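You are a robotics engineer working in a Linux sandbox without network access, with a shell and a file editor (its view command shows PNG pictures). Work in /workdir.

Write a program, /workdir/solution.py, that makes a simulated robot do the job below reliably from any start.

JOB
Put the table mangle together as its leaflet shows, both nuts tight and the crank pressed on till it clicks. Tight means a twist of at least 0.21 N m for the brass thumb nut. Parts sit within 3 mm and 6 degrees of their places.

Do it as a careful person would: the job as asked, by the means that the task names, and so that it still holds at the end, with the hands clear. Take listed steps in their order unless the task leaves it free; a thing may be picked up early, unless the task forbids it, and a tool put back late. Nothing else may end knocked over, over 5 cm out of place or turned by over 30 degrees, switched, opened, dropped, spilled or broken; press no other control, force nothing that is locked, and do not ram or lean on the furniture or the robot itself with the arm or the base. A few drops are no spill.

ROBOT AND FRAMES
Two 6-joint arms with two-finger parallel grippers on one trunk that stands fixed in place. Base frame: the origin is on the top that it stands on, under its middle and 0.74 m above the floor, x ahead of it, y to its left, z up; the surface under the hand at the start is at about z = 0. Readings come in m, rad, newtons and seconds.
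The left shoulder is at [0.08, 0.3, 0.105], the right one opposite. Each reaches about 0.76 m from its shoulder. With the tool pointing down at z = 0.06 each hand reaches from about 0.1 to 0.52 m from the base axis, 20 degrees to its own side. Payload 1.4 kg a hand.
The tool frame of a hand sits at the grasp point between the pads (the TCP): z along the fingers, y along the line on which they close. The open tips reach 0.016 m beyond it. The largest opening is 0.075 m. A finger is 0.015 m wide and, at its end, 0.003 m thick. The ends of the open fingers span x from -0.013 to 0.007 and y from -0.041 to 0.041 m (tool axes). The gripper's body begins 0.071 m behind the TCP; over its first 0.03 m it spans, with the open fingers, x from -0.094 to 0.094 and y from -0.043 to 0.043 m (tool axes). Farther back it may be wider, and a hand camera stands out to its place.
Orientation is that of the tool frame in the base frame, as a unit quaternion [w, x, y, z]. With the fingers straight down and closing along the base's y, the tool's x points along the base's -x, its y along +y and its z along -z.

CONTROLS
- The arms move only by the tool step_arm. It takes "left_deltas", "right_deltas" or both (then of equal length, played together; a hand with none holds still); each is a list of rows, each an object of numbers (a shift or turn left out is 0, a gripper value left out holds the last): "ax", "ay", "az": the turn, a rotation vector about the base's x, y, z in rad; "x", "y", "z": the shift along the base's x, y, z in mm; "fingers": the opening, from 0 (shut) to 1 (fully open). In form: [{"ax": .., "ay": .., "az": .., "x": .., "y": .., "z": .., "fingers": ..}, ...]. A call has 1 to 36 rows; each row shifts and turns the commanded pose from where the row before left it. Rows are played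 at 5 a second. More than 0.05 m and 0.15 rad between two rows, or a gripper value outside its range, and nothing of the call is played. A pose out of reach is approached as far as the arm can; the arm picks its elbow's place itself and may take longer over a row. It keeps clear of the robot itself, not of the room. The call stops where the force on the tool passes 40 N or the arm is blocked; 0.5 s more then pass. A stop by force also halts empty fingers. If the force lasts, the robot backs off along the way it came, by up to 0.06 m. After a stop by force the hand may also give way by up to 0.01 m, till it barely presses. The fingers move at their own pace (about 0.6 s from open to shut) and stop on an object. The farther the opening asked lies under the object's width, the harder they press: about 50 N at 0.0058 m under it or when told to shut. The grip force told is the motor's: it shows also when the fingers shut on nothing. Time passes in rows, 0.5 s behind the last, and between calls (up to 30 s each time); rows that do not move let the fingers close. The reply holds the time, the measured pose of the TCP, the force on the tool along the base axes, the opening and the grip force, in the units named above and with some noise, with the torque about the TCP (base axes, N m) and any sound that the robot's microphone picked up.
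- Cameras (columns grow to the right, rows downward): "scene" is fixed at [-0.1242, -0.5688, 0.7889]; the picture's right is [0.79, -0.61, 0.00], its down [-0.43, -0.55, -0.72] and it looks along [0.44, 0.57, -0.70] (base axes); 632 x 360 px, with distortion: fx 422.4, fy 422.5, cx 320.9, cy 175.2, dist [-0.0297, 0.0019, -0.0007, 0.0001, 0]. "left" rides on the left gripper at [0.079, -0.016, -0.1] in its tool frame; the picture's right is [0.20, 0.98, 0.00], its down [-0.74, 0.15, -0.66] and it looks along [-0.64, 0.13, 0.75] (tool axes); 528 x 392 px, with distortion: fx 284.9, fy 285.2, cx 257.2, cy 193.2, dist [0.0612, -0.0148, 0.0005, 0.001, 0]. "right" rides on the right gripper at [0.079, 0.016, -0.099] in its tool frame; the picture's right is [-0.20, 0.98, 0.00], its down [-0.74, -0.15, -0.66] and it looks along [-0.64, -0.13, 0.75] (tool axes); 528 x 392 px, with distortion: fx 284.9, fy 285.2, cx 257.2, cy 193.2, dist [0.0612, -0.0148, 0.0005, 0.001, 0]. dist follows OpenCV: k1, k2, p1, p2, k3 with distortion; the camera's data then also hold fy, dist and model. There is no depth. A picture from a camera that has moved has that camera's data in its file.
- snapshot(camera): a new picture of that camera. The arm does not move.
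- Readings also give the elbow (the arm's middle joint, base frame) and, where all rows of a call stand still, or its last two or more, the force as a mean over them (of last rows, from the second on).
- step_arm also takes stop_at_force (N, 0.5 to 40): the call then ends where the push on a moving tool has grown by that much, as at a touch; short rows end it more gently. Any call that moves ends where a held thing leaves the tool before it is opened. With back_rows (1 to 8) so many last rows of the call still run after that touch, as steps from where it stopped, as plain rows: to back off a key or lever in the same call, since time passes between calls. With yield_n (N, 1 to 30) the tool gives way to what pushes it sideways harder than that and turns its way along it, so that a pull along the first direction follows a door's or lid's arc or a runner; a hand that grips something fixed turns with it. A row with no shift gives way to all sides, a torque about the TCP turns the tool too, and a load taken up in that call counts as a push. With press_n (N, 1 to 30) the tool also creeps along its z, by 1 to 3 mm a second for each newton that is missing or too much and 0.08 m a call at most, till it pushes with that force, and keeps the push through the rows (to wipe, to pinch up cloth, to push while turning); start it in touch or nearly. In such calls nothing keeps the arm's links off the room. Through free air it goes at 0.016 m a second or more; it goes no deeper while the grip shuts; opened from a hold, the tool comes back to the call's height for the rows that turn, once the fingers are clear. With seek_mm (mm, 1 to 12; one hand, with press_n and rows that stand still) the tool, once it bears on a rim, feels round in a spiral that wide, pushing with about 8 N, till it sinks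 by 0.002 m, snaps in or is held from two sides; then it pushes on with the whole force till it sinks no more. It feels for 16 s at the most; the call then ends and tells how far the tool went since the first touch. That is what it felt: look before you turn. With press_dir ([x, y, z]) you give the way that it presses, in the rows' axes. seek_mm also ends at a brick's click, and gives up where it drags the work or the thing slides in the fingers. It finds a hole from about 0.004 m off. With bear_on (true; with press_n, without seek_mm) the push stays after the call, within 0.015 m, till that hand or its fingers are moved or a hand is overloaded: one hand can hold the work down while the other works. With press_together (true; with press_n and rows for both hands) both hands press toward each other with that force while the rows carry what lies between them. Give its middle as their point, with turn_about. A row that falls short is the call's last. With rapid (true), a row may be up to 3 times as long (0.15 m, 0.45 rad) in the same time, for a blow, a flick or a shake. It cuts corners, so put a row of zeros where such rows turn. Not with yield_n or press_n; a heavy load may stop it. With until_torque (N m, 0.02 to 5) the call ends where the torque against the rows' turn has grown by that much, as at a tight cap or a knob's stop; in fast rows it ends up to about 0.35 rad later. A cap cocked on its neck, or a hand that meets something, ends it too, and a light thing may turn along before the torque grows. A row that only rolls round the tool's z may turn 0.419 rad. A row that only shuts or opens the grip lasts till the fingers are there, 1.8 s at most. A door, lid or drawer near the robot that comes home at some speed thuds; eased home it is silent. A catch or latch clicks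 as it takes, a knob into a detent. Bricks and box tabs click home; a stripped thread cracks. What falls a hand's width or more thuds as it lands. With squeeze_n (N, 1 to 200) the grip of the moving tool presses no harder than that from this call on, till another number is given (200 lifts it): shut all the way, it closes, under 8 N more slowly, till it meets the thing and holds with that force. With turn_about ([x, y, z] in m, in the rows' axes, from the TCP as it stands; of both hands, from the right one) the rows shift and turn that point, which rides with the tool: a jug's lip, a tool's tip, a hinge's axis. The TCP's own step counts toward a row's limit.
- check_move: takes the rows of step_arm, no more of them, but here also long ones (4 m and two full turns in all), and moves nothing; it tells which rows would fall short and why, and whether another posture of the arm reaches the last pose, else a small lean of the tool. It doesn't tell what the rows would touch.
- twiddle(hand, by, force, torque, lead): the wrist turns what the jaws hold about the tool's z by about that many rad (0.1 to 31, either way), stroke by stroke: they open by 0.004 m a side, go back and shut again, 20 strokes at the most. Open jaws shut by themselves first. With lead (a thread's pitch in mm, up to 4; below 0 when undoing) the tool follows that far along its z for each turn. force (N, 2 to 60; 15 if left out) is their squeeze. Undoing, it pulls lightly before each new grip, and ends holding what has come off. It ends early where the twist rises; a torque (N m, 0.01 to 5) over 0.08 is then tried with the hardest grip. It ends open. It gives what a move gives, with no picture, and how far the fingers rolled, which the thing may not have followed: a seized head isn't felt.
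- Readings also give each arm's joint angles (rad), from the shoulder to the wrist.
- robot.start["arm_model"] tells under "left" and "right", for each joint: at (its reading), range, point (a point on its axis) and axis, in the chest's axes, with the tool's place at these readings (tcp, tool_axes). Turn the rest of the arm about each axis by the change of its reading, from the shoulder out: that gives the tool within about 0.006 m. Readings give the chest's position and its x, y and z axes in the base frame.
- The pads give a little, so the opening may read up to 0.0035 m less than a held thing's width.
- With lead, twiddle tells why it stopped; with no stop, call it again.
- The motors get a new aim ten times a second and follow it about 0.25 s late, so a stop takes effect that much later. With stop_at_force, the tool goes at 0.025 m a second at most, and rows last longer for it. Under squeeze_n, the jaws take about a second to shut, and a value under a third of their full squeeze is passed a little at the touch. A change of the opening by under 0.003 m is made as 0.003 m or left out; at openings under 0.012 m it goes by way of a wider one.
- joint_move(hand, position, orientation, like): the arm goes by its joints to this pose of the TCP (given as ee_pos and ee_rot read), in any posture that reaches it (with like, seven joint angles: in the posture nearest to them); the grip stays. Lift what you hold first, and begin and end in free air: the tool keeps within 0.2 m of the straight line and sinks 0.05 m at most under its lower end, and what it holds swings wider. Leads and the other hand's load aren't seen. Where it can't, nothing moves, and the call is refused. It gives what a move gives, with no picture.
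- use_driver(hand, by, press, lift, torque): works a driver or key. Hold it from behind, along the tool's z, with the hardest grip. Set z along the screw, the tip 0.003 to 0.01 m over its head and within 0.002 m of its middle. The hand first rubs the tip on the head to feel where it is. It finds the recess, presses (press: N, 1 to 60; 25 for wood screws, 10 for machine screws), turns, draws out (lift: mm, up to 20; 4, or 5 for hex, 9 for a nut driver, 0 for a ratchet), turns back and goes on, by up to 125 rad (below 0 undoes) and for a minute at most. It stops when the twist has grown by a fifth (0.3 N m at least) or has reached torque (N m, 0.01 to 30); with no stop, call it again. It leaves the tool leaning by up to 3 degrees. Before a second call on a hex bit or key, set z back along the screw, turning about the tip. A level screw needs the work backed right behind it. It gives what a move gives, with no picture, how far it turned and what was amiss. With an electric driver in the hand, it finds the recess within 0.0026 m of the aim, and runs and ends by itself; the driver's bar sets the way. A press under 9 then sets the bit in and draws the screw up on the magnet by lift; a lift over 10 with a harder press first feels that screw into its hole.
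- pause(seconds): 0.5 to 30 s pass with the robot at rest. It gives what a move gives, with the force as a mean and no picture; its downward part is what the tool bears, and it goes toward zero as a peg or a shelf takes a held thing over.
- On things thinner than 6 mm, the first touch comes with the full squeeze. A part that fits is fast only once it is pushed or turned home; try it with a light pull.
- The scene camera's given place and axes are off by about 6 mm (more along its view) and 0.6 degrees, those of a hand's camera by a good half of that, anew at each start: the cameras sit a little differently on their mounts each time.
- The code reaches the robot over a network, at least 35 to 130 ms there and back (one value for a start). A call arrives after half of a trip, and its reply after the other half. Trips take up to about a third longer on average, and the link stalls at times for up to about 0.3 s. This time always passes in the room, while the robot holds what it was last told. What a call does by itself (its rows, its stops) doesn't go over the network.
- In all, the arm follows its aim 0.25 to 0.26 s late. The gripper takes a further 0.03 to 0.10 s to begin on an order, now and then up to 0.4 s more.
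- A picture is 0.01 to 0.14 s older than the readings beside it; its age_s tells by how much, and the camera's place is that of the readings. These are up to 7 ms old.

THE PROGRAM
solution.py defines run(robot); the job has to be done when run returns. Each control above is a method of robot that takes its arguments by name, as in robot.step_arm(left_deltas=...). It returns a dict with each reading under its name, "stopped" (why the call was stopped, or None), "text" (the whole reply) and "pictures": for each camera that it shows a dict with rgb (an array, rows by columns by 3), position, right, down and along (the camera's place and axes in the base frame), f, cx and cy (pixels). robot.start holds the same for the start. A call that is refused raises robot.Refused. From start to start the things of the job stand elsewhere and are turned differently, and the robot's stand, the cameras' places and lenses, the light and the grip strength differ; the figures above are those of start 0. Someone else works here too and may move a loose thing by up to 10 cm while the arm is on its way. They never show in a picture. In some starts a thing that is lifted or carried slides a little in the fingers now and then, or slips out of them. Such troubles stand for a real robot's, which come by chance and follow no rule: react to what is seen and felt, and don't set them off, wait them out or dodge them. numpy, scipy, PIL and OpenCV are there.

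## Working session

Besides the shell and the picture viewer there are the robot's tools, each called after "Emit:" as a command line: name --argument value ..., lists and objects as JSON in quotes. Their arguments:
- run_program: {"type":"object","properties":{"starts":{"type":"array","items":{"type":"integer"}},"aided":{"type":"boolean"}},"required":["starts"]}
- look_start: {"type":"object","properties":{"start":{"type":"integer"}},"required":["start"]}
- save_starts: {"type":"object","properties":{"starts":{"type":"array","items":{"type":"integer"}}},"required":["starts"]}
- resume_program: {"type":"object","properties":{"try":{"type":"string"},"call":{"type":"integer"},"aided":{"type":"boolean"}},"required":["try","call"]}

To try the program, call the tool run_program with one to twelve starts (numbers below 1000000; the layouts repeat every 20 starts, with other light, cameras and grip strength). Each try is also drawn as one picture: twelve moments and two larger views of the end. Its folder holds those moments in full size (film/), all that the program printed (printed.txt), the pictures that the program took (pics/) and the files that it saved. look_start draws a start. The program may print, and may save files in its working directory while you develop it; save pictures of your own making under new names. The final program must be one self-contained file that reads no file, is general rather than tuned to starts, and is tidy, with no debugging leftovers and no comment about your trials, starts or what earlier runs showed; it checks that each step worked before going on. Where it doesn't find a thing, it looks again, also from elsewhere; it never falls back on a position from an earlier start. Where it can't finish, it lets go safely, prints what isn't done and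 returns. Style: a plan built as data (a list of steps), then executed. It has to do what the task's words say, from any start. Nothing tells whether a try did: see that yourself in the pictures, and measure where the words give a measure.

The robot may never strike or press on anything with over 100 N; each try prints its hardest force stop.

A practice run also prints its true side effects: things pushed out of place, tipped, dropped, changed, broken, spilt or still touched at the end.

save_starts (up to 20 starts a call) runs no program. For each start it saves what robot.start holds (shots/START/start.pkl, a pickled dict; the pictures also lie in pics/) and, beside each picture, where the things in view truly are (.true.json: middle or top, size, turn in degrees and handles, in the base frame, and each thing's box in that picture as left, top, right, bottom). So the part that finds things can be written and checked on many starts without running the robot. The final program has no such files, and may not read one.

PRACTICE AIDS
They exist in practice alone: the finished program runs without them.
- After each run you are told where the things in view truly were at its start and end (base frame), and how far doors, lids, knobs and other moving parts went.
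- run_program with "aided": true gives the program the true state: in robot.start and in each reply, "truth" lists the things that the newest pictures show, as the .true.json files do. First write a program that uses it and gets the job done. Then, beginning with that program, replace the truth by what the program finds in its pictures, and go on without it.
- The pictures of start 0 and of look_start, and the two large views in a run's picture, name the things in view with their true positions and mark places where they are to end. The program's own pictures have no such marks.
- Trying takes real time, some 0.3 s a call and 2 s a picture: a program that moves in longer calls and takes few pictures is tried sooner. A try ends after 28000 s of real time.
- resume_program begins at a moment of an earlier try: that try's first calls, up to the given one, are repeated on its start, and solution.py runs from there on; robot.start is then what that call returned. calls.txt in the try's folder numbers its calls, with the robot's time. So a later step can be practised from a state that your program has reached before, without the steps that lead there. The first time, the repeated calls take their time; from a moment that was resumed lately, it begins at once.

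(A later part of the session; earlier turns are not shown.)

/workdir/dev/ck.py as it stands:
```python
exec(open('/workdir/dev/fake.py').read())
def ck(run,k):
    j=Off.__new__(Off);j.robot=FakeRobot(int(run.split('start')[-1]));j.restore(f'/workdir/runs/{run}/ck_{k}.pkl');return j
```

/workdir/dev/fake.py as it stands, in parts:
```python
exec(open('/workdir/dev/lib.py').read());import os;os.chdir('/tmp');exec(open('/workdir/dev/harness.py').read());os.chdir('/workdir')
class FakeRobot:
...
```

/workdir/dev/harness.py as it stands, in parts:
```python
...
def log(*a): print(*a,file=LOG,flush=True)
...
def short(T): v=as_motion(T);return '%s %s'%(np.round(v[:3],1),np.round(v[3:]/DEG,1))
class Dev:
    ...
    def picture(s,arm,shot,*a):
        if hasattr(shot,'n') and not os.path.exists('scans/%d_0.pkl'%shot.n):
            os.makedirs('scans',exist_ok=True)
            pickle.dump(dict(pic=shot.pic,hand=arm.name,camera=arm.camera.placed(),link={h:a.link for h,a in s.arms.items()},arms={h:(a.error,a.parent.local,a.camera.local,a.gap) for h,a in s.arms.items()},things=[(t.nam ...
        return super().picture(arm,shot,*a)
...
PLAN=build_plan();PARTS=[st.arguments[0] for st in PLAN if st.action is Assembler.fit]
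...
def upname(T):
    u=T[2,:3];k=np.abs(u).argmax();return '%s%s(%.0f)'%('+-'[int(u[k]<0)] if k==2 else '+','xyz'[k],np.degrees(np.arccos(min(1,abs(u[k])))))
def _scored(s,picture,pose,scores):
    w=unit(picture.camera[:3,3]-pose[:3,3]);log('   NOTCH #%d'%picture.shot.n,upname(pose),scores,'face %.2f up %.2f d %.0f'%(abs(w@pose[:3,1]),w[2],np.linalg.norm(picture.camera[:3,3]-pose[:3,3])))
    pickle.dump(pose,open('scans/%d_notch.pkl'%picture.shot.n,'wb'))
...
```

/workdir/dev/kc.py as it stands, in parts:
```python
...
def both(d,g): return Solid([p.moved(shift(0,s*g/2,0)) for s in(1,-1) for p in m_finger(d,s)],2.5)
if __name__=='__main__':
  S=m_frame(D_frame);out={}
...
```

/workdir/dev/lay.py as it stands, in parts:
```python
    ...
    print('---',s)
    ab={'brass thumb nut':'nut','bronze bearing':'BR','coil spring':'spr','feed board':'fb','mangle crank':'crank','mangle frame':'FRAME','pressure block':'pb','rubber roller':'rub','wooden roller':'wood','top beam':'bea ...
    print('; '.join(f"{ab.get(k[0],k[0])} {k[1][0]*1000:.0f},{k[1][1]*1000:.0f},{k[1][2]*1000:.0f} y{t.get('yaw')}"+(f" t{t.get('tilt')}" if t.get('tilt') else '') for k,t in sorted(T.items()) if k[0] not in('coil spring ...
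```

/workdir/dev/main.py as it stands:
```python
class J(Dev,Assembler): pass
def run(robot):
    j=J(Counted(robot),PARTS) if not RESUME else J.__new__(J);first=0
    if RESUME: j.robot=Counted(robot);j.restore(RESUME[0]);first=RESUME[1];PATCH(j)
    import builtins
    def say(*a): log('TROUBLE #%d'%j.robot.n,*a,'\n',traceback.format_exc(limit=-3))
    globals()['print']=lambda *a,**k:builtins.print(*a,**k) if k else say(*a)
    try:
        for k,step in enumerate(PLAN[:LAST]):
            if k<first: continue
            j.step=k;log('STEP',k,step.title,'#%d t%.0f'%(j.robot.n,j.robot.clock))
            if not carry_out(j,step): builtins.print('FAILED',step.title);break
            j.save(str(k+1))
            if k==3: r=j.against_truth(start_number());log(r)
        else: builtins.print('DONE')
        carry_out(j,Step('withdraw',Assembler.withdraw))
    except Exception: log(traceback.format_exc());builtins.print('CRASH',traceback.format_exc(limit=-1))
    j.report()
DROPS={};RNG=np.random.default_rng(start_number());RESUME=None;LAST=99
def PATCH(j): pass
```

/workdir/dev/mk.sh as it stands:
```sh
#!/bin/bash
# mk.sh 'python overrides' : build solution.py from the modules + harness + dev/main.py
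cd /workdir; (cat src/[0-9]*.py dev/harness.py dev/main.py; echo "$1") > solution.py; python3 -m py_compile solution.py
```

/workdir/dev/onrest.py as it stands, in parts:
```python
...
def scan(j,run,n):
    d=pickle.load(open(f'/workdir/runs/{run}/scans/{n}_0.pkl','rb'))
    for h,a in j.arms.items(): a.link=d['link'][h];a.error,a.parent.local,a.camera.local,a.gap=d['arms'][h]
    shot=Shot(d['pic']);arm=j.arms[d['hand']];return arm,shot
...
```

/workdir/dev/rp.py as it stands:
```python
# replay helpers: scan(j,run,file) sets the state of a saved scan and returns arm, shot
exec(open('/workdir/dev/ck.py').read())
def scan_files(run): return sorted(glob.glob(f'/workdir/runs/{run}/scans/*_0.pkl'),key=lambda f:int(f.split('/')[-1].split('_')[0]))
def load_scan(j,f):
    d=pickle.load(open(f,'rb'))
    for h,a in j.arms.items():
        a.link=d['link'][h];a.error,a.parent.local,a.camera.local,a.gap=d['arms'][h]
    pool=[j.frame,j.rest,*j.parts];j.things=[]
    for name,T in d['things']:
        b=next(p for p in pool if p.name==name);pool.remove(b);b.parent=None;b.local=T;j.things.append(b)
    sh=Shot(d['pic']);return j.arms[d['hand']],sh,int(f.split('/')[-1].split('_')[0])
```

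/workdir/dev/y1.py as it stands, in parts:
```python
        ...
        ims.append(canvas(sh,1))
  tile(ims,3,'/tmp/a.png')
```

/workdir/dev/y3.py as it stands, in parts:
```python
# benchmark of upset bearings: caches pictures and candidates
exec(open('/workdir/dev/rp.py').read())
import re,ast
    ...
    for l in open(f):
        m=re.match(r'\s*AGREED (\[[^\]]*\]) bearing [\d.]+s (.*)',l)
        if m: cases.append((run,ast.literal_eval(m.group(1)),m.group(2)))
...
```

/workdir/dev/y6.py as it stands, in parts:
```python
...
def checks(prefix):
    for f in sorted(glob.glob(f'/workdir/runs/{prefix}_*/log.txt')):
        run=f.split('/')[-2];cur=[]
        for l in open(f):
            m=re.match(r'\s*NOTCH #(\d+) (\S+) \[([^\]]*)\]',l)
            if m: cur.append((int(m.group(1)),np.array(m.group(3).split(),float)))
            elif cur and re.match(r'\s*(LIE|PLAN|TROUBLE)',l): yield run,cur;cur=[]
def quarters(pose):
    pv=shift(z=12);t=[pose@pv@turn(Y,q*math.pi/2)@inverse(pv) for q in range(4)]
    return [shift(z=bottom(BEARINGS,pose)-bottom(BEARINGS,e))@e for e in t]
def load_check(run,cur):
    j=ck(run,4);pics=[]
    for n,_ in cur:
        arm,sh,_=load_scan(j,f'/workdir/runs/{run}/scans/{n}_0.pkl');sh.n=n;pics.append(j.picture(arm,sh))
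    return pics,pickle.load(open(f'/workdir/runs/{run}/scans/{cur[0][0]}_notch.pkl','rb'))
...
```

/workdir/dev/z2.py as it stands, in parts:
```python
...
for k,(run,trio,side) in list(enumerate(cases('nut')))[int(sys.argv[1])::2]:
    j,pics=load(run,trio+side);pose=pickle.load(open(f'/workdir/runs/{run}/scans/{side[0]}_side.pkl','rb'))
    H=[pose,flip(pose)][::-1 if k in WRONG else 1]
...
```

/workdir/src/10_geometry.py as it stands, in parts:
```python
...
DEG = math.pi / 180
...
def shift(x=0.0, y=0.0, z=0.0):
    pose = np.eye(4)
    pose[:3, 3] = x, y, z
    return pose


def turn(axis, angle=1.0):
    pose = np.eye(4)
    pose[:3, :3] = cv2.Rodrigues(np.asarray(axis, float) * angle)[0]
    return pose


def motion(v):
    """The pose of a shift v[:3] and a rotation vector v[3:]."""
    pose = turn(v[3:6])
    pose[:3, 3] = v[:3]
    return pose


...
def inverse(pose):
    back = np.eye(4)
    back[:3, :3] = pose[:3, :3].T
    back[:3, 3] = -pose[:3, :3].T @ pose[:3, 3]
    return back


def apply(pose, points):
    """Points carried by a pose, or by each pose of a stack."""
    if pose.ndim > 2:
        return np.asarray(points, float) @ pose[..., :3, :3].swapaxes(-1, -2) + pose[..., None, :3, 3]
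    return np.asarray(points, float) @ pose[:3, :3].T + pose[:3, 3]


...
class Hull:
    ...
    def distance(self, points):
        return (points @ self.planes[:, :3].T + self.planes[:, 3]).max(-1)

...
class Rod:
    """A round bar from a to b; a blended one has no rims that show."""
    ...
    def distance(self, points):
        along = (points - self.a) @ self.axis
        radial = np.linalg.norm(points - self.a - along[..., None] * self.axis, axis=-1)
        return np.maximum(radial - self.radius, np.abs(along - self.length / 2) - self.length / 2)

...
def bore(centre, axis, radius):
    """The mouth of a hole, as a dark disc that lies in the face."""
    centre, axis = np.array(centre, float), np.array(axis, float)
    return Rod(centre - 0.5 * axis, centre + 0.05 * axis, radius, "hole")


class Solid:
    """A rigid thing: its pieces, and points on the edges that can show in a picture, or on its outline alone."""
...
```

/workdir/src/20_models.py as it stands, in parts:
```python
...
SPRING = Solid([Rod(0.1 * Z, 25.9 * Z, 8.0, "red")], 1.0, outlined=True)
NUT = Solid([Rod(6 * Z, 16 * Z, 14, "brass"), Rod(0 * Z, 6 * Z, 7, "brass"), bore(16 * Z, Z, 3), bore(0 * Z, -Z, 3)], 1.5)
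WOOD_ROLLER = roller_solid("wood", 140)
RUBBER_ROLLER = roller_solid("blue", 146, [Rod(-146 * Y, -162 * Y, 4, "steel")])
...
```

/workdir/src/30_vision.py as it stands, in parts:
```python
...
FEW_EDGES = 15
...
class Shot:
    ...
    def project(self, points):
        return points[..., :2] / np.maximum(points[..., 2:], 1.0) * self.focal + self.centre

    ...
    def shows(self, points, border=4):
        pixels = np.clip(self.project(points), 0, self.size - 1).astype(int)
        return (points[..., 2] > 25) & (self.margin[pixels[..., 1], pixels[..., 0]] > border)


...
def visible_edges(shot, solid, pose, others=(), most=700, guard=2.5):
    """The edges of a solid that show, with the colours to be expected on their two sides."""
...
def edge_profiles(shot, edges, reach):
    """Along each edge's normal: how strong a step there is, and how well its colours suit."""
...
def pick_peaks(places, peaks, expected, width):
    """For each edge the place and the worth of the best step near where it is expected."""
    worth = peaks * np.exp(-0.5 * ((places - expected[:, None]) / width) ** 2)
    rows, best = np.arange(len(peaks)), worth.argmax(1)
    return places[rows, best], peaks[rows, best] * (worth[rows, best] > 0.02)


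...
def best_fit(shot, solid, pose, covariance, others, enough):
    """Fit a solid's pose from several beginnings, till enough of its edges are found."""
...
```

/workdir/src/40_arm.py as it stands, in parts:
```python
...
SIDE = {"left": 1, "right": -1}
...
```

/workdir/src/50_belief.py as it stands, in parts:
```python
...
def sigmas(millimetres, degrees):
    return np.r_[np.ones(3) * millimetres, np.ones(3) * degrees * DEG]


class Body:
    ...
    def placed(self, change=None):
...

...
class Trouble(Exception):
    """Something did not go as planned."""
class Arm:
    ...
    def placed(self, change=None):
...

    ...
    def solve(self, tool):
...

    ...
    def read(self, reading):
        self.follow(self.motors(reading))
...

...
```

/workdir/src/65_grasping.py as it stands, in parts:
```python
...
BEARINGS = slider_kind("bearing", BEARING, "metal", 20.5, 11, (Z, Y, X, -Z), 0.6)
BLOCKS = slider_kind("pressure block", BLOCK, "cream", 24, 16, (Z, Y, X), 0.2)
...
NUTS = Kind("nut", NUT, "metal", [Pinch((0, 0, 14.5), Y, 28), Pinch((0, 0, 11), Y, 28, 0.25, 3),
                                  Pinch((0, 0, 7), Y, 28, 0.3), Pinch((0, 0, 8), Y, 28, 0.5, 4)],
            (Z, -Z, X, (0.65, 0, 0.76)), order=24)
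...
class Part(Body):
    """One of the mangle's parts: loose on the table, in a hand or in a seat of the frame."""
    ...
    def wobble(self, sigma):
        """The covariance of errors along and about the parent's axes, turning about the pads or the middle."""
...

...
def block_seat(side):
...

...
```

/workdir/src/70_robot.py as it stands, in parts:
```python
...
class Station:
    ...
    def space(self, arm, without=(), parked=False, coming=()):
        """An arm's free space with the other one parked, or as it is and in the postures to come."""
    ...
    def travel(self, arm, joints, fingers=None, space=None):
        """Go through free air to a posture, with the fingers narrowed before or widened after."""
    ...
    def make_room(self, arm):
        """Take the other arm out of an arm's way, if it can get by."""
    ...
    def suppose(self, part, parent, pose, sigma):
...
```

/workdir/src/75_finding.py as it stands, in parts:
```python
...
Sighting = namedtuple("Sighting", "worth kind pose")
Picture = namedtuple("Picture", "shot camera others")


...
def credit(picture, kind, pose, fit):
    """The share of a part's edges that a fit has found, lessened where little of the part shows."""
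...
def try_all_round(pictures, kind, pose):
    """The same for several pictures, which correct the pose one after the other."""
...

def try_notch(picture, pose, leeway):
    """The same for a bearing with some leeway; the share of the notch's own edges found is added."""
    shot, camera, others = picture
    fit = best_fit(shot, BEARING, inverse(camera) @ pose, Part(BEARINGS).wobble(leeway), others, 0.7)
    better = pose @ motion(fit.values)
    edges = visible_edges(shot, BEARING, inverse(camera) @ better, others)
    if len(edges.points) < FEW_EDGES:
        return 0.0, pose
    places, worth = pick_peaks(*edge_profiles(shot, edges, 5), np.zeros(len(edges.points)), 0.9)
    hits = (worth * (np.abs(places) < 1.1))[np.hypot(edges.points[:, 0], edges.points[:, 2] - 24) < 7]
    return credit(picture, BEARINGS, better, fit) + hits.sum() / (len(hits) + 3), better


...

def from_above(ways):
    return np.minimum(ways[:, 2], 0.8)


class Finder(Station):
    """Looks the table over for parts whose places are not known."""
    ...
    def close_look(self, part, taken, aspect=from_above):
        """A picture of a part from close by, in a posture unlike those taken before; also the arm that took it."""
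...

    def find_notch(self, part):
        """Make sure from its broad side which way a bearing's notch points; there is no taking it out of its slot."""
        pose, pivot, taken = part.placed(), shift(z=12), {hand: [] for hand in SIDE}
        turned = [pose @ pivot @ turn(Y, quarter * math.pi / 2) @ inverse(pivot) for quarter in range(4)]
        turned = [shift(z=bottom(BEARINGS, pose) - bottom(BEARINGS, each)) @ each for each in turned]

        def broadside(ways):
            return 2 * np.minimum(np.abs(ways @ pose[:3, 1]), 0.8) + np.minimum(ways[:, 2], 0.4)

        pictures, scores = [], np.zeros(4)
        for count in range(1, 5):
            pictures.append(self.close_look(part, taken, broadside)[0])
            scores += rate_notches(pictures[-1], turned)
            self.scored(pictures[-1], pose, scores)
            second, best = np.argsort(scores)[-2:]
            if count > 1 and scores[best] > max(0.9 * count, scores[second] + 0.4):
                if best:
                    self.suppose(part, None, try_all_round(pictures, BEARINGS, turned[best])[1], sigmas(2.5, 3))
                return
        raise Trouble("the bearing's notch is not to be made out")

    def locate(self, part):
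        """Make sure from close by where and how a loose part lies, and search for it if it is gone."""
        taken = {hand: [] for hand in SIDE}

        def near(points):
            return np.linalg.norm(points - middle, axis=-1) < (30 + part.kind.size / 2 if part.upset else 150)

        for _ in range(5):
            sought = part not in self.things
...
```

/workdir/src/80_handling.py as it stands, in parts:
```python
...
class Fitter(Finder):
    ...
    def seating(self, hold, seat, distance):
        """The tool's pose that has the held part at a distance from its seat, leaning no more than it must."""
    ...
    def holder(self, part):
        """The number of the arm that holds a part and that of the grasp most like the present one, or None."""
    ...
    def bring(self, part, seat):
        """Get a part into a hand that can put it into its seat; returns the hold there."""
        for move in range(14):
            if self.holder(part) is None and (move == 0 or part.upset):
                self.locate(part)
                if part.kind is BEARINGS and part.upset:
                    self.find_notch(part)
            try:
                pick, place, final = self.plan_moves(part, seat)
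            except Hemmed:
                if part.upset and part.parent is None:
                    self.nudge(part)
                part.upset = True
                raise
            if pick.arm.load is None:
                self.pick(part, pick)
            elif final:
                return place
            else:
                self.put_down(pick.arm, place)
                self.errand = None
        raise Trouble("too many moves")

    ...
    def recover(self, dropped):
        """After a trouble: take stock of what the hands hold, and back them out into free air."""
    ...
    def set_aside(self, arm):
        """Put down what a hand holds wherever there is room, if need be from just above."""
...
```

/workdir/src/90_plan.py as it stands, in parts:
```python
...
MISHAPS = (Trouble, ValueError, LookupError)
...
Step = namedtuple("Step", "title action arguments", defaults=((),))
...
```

```bash
cd /workdir && du -sc runs/*/fits 2>/dev/null | tail -1; du -sc runs/*/scans | tail -1; rm -rf runs/0[0-2]*/fits runs/03[0-3]*/fits runs/0[01]*/scans runs/02[0-5]*/scans; du -sh runs
python3 - <<'E'
p='/workdir/src/20_models.py';s=open(p).read()
old='''NUT = Solid([Rod(6 * Z, 16 * Z, 14, "brass"), Rod(0 * Z, 6 * Z, 7, "brass"), bore(16 * Z, Z, 3), bore(0 * Z, -Z, 3)], 1.5)'''
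new='''NUT = Solid([Rod(6 * Z, 16 * Z, 14, "brass"), Rod(0 * Z, 6 * Z, 7, "brass"),
             bore(16 * Z, Z, 3), bore(0 * Z, -Z, 3)], 1.5)'''
assert old in s;open(p,'w').write(s.replace(old,new))

p='/workdir/src/75_finding.py';s=open(p).read()
a=s.index('def try_notch');b=s.index('def from_above')
s=s[:a]+'''def try_telltale(picture, kind, pose, leeway):
    """The same with some leeway; added is the share found of the edges that tell which way up the part is."""
    shot, camera, others = picture
    fit = best_fit(shot, kind.solid, inverse(camera) @ pose, Part(kind).wobble(leeway), others, 0.7)
    better = pose @ motion(fit.values)
    edges = visible_edges(shot, kind.solid, inverse(camera) @ better, others)
    if len(edges.points) < FEW_EDGES:
        return 0.0, pose
    places, worth = pick_peaks(*edge_profiles(shot, edges, 5), np.zeros(len(edges.points)), 0.9)
    hits = (worth * (np.abs(places) < 1.1))[MIX_UPS[kind].telltale.distance(edges.points) < 0]
    return credit(picture, kind, better, fit) + hits.sum() / (len(hits) + 3), better


def rate_ways_up(picture, kind, poses):
    """How well a picture goes with each of a part's poses, once they are all moved to where it shows."""
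    rough = [try_telltale(picture, kind, pose, sigmas(6, 3)) for pose in poses]
    best = np.argmax([worth for worth, _ in rough])
    move = rough[best][1] @ inverse(poses[best])
    return [try_telltale(picture, kind, move @ pose, sigmas(1.5, 2))[0] for pose in poses]


'''+s[b:]
old='''Picture = namedtuple("Picture", "shot camera others")
'''
new=old+'''
# Some parts look much the same after certain turns, but for the edges within a telltale space.
MixUp = namedtuple("MixUp", "turns telltale")
MIX_UPS = {BEARINGS: MixUp([shift(z=12) @ turn(Y, angle * DEG) @ shift(z=-12) for angle in (0, 90, 180, 270)],
                           Rod((0, -9, 24), (0, 9, 24), 7, "")),
           NUTS: MixUp([shift(z=11) @ turn(Y, angle * DEG) @ shift(z=-11) for angle in (0, 180)],
                       Rod(-Z, 17 * Z, 8, ""))}
'''
s=s.replace(old,new)
a=s.index('    def find_notch');b=s.index('    def locate')
s=s[:a]+'''    def find_top(self, part):
        """Make sure from the side which way up a part lies, since it cannot be taken out of its seat again."""
        kind, pose, taken = part.kind, part.placed(), {hand: [] for hand in SIDE}
        poses = pose @ MIX_UPS[kind].turns

        def from_the_side(ways):
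            if kind is NUTS:
                return -2 * np.abs(ways[:, 2] - 0.4)
            return 2 * np.minimum(np.abs(ways @ pose[:3, 1]), 0.8) + np.minimum(ways[:, 2], 0.4)

        pictures, scores = [], np.zeros(len(poses))
        for count in range(1, 5):
            pictures.append(self.close_look(part, taken, from_the_side)[0])
            scores += rate_ways_up(pictures[-1], kind, poses)
            self.scored(pictures[-1], part, scores)
            second, best = np.argsort(scores)[-2:]
            if count > 1 and scores[best] > max((0.9 - 0.03 * self.attempt) * count, scores[second] + 0.4):
                if best:
                    self.suppose(part, None, try_all_round(pictures, kind, poses[best])[1], sigmas(2.5, 3))
                return
        raise Trouble(f"it is not to be made out which way up the {part.name} lies")

'''+s[b:]
open(p,'w').write(s)
p='/workdir/src/80_handling.py';s=open(p).read()
old='''                if part.kind is BEARINGS and part.upset:
                    self.find_notch(part)'''
new='''                if part.upset and part.kind in MIX_UPS:
                    self.find_top(part)'''
assert old in s;open(p,'w').write(s.replace(old,new))
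p='/workdir/dev/harness.py';s=open(p).read()
s=s.replace('''def _scored(s,picture,pose,scores):
    w=''','''def _scored(s,picture,part,scores):
    pose=part.placed();w=''').replace("log('   NOTCH #%d'%picture.shot.n,upname(pose),scores,","log('   NOTCH #%d'%picture.shot.n,upname(pose),scores,part.name,")
open(p,'w').write(s)
E
sed -n '/^class Rod/,/^def /p' src/10_geometry.py | head -50
cat > dev/z4.py <<'E'
__name__='x';exec(open('/workdir/dev/y6.py').read())
for k,(run,cur) in list(enumerate(checks('037')))[int(sys.argv[1])::2]:
    pics,pose=load_check(run,cur)
    f=lambda s:'%d %.2f/%.2f'%(s.argmax(),s.max()/2,np.diff(np.sort(s))[-1])
    print(k,'level',f(np.sum([rate_ways_up(p,BEARINGS,quarters(pose)) for p in pics[:2]],0)),' plain',f(np.sum([rate_ways_up(p,BEARINGS,pose@MIX_UPS[BEARINGS].turns) for p in pics[:2]],0)),flush=True)
E
(python3 dev/z4.py 0 >/tmp/b0.txt & python3 dev/z4.py 1 >/tmp/b1.txt; wait); sort -n /tmp/b0.txt /tmp/b1.txt | paste - - 
```

```text
13772840	total
3588984	total
4.2G	runs
class Rod:
    """A round bar from a to b; a blended one has no rims that show."""

    def __init__(self, a, b, radius, colour, blended=False):
        self.a, self.b = np.array(a, float), np.array(b, float)
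        self.radius, self.colour, self.blended = radius, colour, blended
        self.length = np.linalg.norm(self.b - self.a)
        self.axis = (self.b - self.a) / self.length
        u, v = across(self.axis)
        self.corners = np.array([end + radius * (i * u + j * v) for end in (self.a, self.b)
                                 for i in (-1, 1) for j in (-1, 1)])

    def moved(self, pose):
        return Rod(apply(pose, self.a), apply(pose, self.b), self.radius, self.colour, self.blended)

    def distance(self, points):
        along = (points - self.a) @ self.axis
        radial = np.linalg.norm(points - self.a - along[..., None] * self.axis, axis=-1)
        return np.maximum(radial - self.radius, np.abs(along - self.length / 2) - self.length / 2)

    def entry(self, eye, rays):
        start, rate = (eye - self.a) @ self.axis, rays @ self.axis
        offset, flat = eye - self.a - start * self.axis, rays - np.outer(rate, self.axis)
        a, b = (flat * flat).sum(1) + 1e-12, flat @ offset
        square = b * b - a * (offset @ offset - (self.radius - SKIN) ** 2)
        root = np.sqrt(np.maximum(square, 0))
        rate = np.where(np.abs(rate) < 1e-9, 1e-9, rate)
        ends = (SKIN - start) / rate, (self.length - SKIN - start) / rate
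        near = np.maximum((-b - root) / a, np.minimum(*ends))
        far = np.minimum((-b + root) / a, np.maximum(*ends))
        return np.where((square > 0) & (near < far) & (near > 0), near, np.inf)

    def creases(self, spacing):
        rims = [circle(end, self.axis, self.radius, spacing) for end in (self.a, self.b)]
        return np.vstack([rim[0] for rim in rims]), np.vstack([rim[1] for rim in rims])

    def surface(self, spacing):
        rings = [(self.a + self.axis * along, self.radius) for along in spread(0, self.length, spacing)]
        rings += [(end, radius) for end in (self.a, self.b) for radius in np.arange(0.1, self.radius, spacing)]
        return np.vstack([circle(centre, self.axis, radius, spacing)[0] for centre, radius in rings])

    def outline(self, eye, spacing):
        """Points on the two lines where the bar turns away from the eye."""
        offset = eye - self.a - ((eye - self.a) @ self.axis) * self.axis
        cosine = self.radius / max(np.linalg.norm(offset), 1e-6)
        if cosine > 0.9:
            return np.zeros((0, 3))
        toward, side = unit(offset), np.cross(self.axis, unit(offset))
        count = max(2, int(self.length / spacing))
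        line = self.a + np.outer((np.arange(count) + 0.5) / count, self.b - self.a)
0 level 0 1.29/1.16  plain 0 1.29/1.16	1 level 2 0.73/0.18  plain 2 0.73/0.18
2 level 0 1.12/0.98  plain 0 1.12/0.96	3 level 0 1.53/1.34  plain 0 1.53/1.27
4 level 0 1.47/1.55  plain 0 1.47/1.55	5 level 0 1.15/0.95  plain 0 1.15/0.87
6 level 0 1.15/1.26  plain 0 1.15/1.26	7 level 0 1.03/1.12  plain 0 1.03/1.12
8 level 0 1.49/1.81  plain 0 1.49/1.78	9 level 0 1.58/1.88  plain 0 1.58/1.88
10 level 0 0.65/0.25  plain 2 0.60/0.00	11 level 0 1.52/1.59  plain 0 1.52/1.52
12 level 0 1.62/1.86  plain 0 1.62/1.83	13 level 0 1.69/1.69  plain 0 1.69/1.68
14 level 0 1.62/1.83  plain 0 1.62/1.82	15 level 0 1.49/1.59  plain 0 1.49/1.59
16 level 0 1.39/1.49  plain 0 1.39/1.49	17 level 0 1.63/1.82  plain 0 1.63/1.84
18 level 0 1.64/1.89  plain 0 1.64/1.89	19 level 0 1.62/1.86  plain 0 1.62/1.81
20 level 0 1.64/1.89  plain 0 1.64/1.85	21 level 0 1.52/1.60  plain 0 1.52/1.60
22 level 3 1.51/0.55  plain 3 1.51/0.55	23 level 0 1.40/1.71  plain 0 1.40/1.71
24 level 0 1.56/1.73  plain 0 1.56/1.73	25 level 0 1.53/1.24  plain 0 1.53/1.24
26 level 0 1.49/1.21  plain 0 1.49/1.24	27 level 0 1.45/1.36  plain 0 1.45/1.35
28 level 0 1.51/1.71  plain 0 1.51/1.71	29 level 0 1.37/1.44  plain 0 1.37/1.44
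30 level 0 1.18/1.03  plain 0 1.18/1.03	31 level 1 1.39/1.44  plain 1 1.39/1.51
32 level 0 1.37/1.45  plain 0 1.37/1.45	33 level 0 1.20/1.08  plain 0 1.20/1.08
34 level 0 1.64/1.84  plain 0 1.64/1.73	35 level 2 1.08/0.98  plain 2 1.08/0.98
36 level 0 1.44/1.73  plain 0 1.44/1.73	37 level 0 1.29/1.45  plain 0 1.29/1.45
38 level 0 1.56/1.80  plain 0 1.56/1.81	39 level 1 1.60/1.83  plain 1 1.59/1.79
40 level 0 1.70/1.58  plain 0 1.70/1.54	41 level 0 1.46/1.49  plain 0 1.46/1.49
42 level 0 1.76/2.05  plain 0 1.76/2.05	
```

```bash
cd /workdir && cat > dev/toss.py <<'E'
class J(Dev,Assembler):
    drops=0
    def find_top(s,part):
        super().find_top(part);log('   TOP',part.name,short(part.placed()),upname(part.placed()))
        if part.kind is NUTS:
            s.drops+=1;DROPS[s.step]=float(part.placed()[2,2]>0.9 and s.drops<3 and not part.in_the_open and DROPS[s.step]>0)
    def confirm(s,part,seen):
        s.drops=0;super().confirm(part,seen)
        taken={h:[] for h in SIDE};p=s.close_look(part,taken,lambda w:-2*np.abs(w[:,2]-0.4)+2*np.abs(w@s.frame.placed()[:3,1])*(part.kind is BEARINGS))[0]
        pickle.dump(part.placed(),open('scans/%d_side.pkl'%p.shot.n,'wb'));log('   SEATED',[p.shot.n],part.name)
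    def locate(s,part):
        super().locate(part)
        if part.upset and part.kind is BLOCKS:
            taken={h:[] for h in SIDE};pose=part.placed();ns=[]
            for k in range(2):
                p=s.close_look(part,taken,lambda w:2*np.minimum(np.abs(w@pose[:3,1]),0.8)+np.minimum(w[:,2],0.4))[0];ns.append(p.shot.n);pickle.dump(pose,open('scans/%d_side.pkl'%p.shot.n,'wb'))
            log('   SIDE',ns,part.name,short(pose))
    def toss(s,kind,n,times,seat):
        part=[p for p in s.parts if p.kind is kind][n]
        for k in range(times):
            try:
                DROPS[s.step]=1
                hold=s.bring(part,seat);s.make_room(hold.arm);s.travel(hold.arm,hold.arm.solve(s.seating(hold,seat,seat.hover)));s.set_aside(hold.arm)
            except MISHAPS as t: print('toss',t);s.recover(isinstance(t,Dropped))
        DROPS[s.step]=0
        with suppress(*MISHAPS):
            if s.holder(part): s.set_aside(part.parent)
            s.locate(part)
        s.errand=None
PLAN[4:]=[*PLAN[4:6],*PLAN[13:15],Step('toss',J.toss,(BLOCKS,0,2,block_seat(-1))),Step('toss',J.toss,(BLOCKS,1,2,block_seat(1)))]
DROPS={4:1,5:1,6:1,7:1}
J.save=lambda s,tag:None
J.noted=lambda s,arm,shot,body,before,fit:log('    #%d'%shot.n,arm.name[0],body.name,'sup %.2f n %d'%(fit.support,fit.count),'fit',short(motion(fit.values)))
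E
cat > dev/z1.py <<'E'
# side views of the tossed parts:  z1.py prefix TAG name
exec(open('/workdir/dev/rp.py').read())
import re,ast
Off.noted=lambda *a:None;Off.picture=Finder.picture;Off.tried=lambda *a:None;Off.matched=lambda *a:None
KINDS={'nut':NUTS,'pressure block':BLOCKS,'bearing':BEARINGS}
def cases(prefix,tag,name):
    out=[]
    for f in sorted(glob.glob(f'/workdir/runs/{prefix}*/log.txt')):
        run=f.split('/')[-2];trio=None
        for l in open(f):
            m=re.match(r"\s*AGREED (\[[^\]]*\]) ",l)
            if m: trio=ast.literal_eval(m.group(1))
            m=re.match(r"\s*%s (\[[^\]]*\]) (%s)"%(tag,name),l)
            if m: out.append((run,trio,ast.literal_eval(m.group(1)),KINDS[m.group(2)]))
    return out
def load(run,ns):
    j=ck('037_start601',4);pics=[]
    for n in ns:
        arm,sh,_=load_scan(j,f'/workdir/runs/{run}/scans/{n}_0.pkl');sh.n=n;pics.append(j.picture(arm,sh))
    return j,pics
def crop(p,pt,size=88,mm=60):
    seen=apply(inverse(p.camera),pt);u=p.shot.project(seen);w=max(int(mm*285/seen[2]),10)
    upv=p.shot.project(seen+p.camera[2,:3])-u;M=cv2.getRotationMatrix2D(tuple(map(float,u)),np.degrees(math.atan2(upv[0],-upv[1])),size/w);M[:,2]+=size/2-u
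    im=cv2.warpAffine(np.clip(p.shot.rgb,0,255).astype(np.uint8),M,(size,size),flags=cv2.INTER_CUBIC)[:,:,::-1];return (255*(im/255)**.75).astype(np.uint8)
if __name__=='__main__':
    ims=[];side_only=sys.argv[2]=='SEATED';N=14 if side_only else 5
    for k,(run,trio,side,K) in enumerate(cases(*sys.argv[1:4])):
        j,pics=load(run,side if side_only else trio[:1]+side);pose=pickle.load(open(f'/workdir/runs/{run}/scans/{side[0]}_side.pkl','rb'))
        im=np.hstack([crop(p,apply(pose,K.middle),mm=70 if K is BLOCKS else 55) for p in pics]).copy()
        cv2.putText(im,'%d %s %s'%(k,run[-3:],'' if side_only else upname(pose)),(2,12),0,.45,(0,0,255) if K is BLOCKS else (0,255,255));ims.append(cv2.copyMakeBorder(im,0,4,0,8,0))
    while len(ims)%N: ims.append(0*ims[0])
    cv2.imwrite('/tmp/a.png',np.vstack([np.hstack(ims[i:i+N]) for i in range(0,len(ims),N)]));print(len(ims))
E
dev/mk.sh "$(cat dev/toss.py)" && echo ok
```

```text
ok
```

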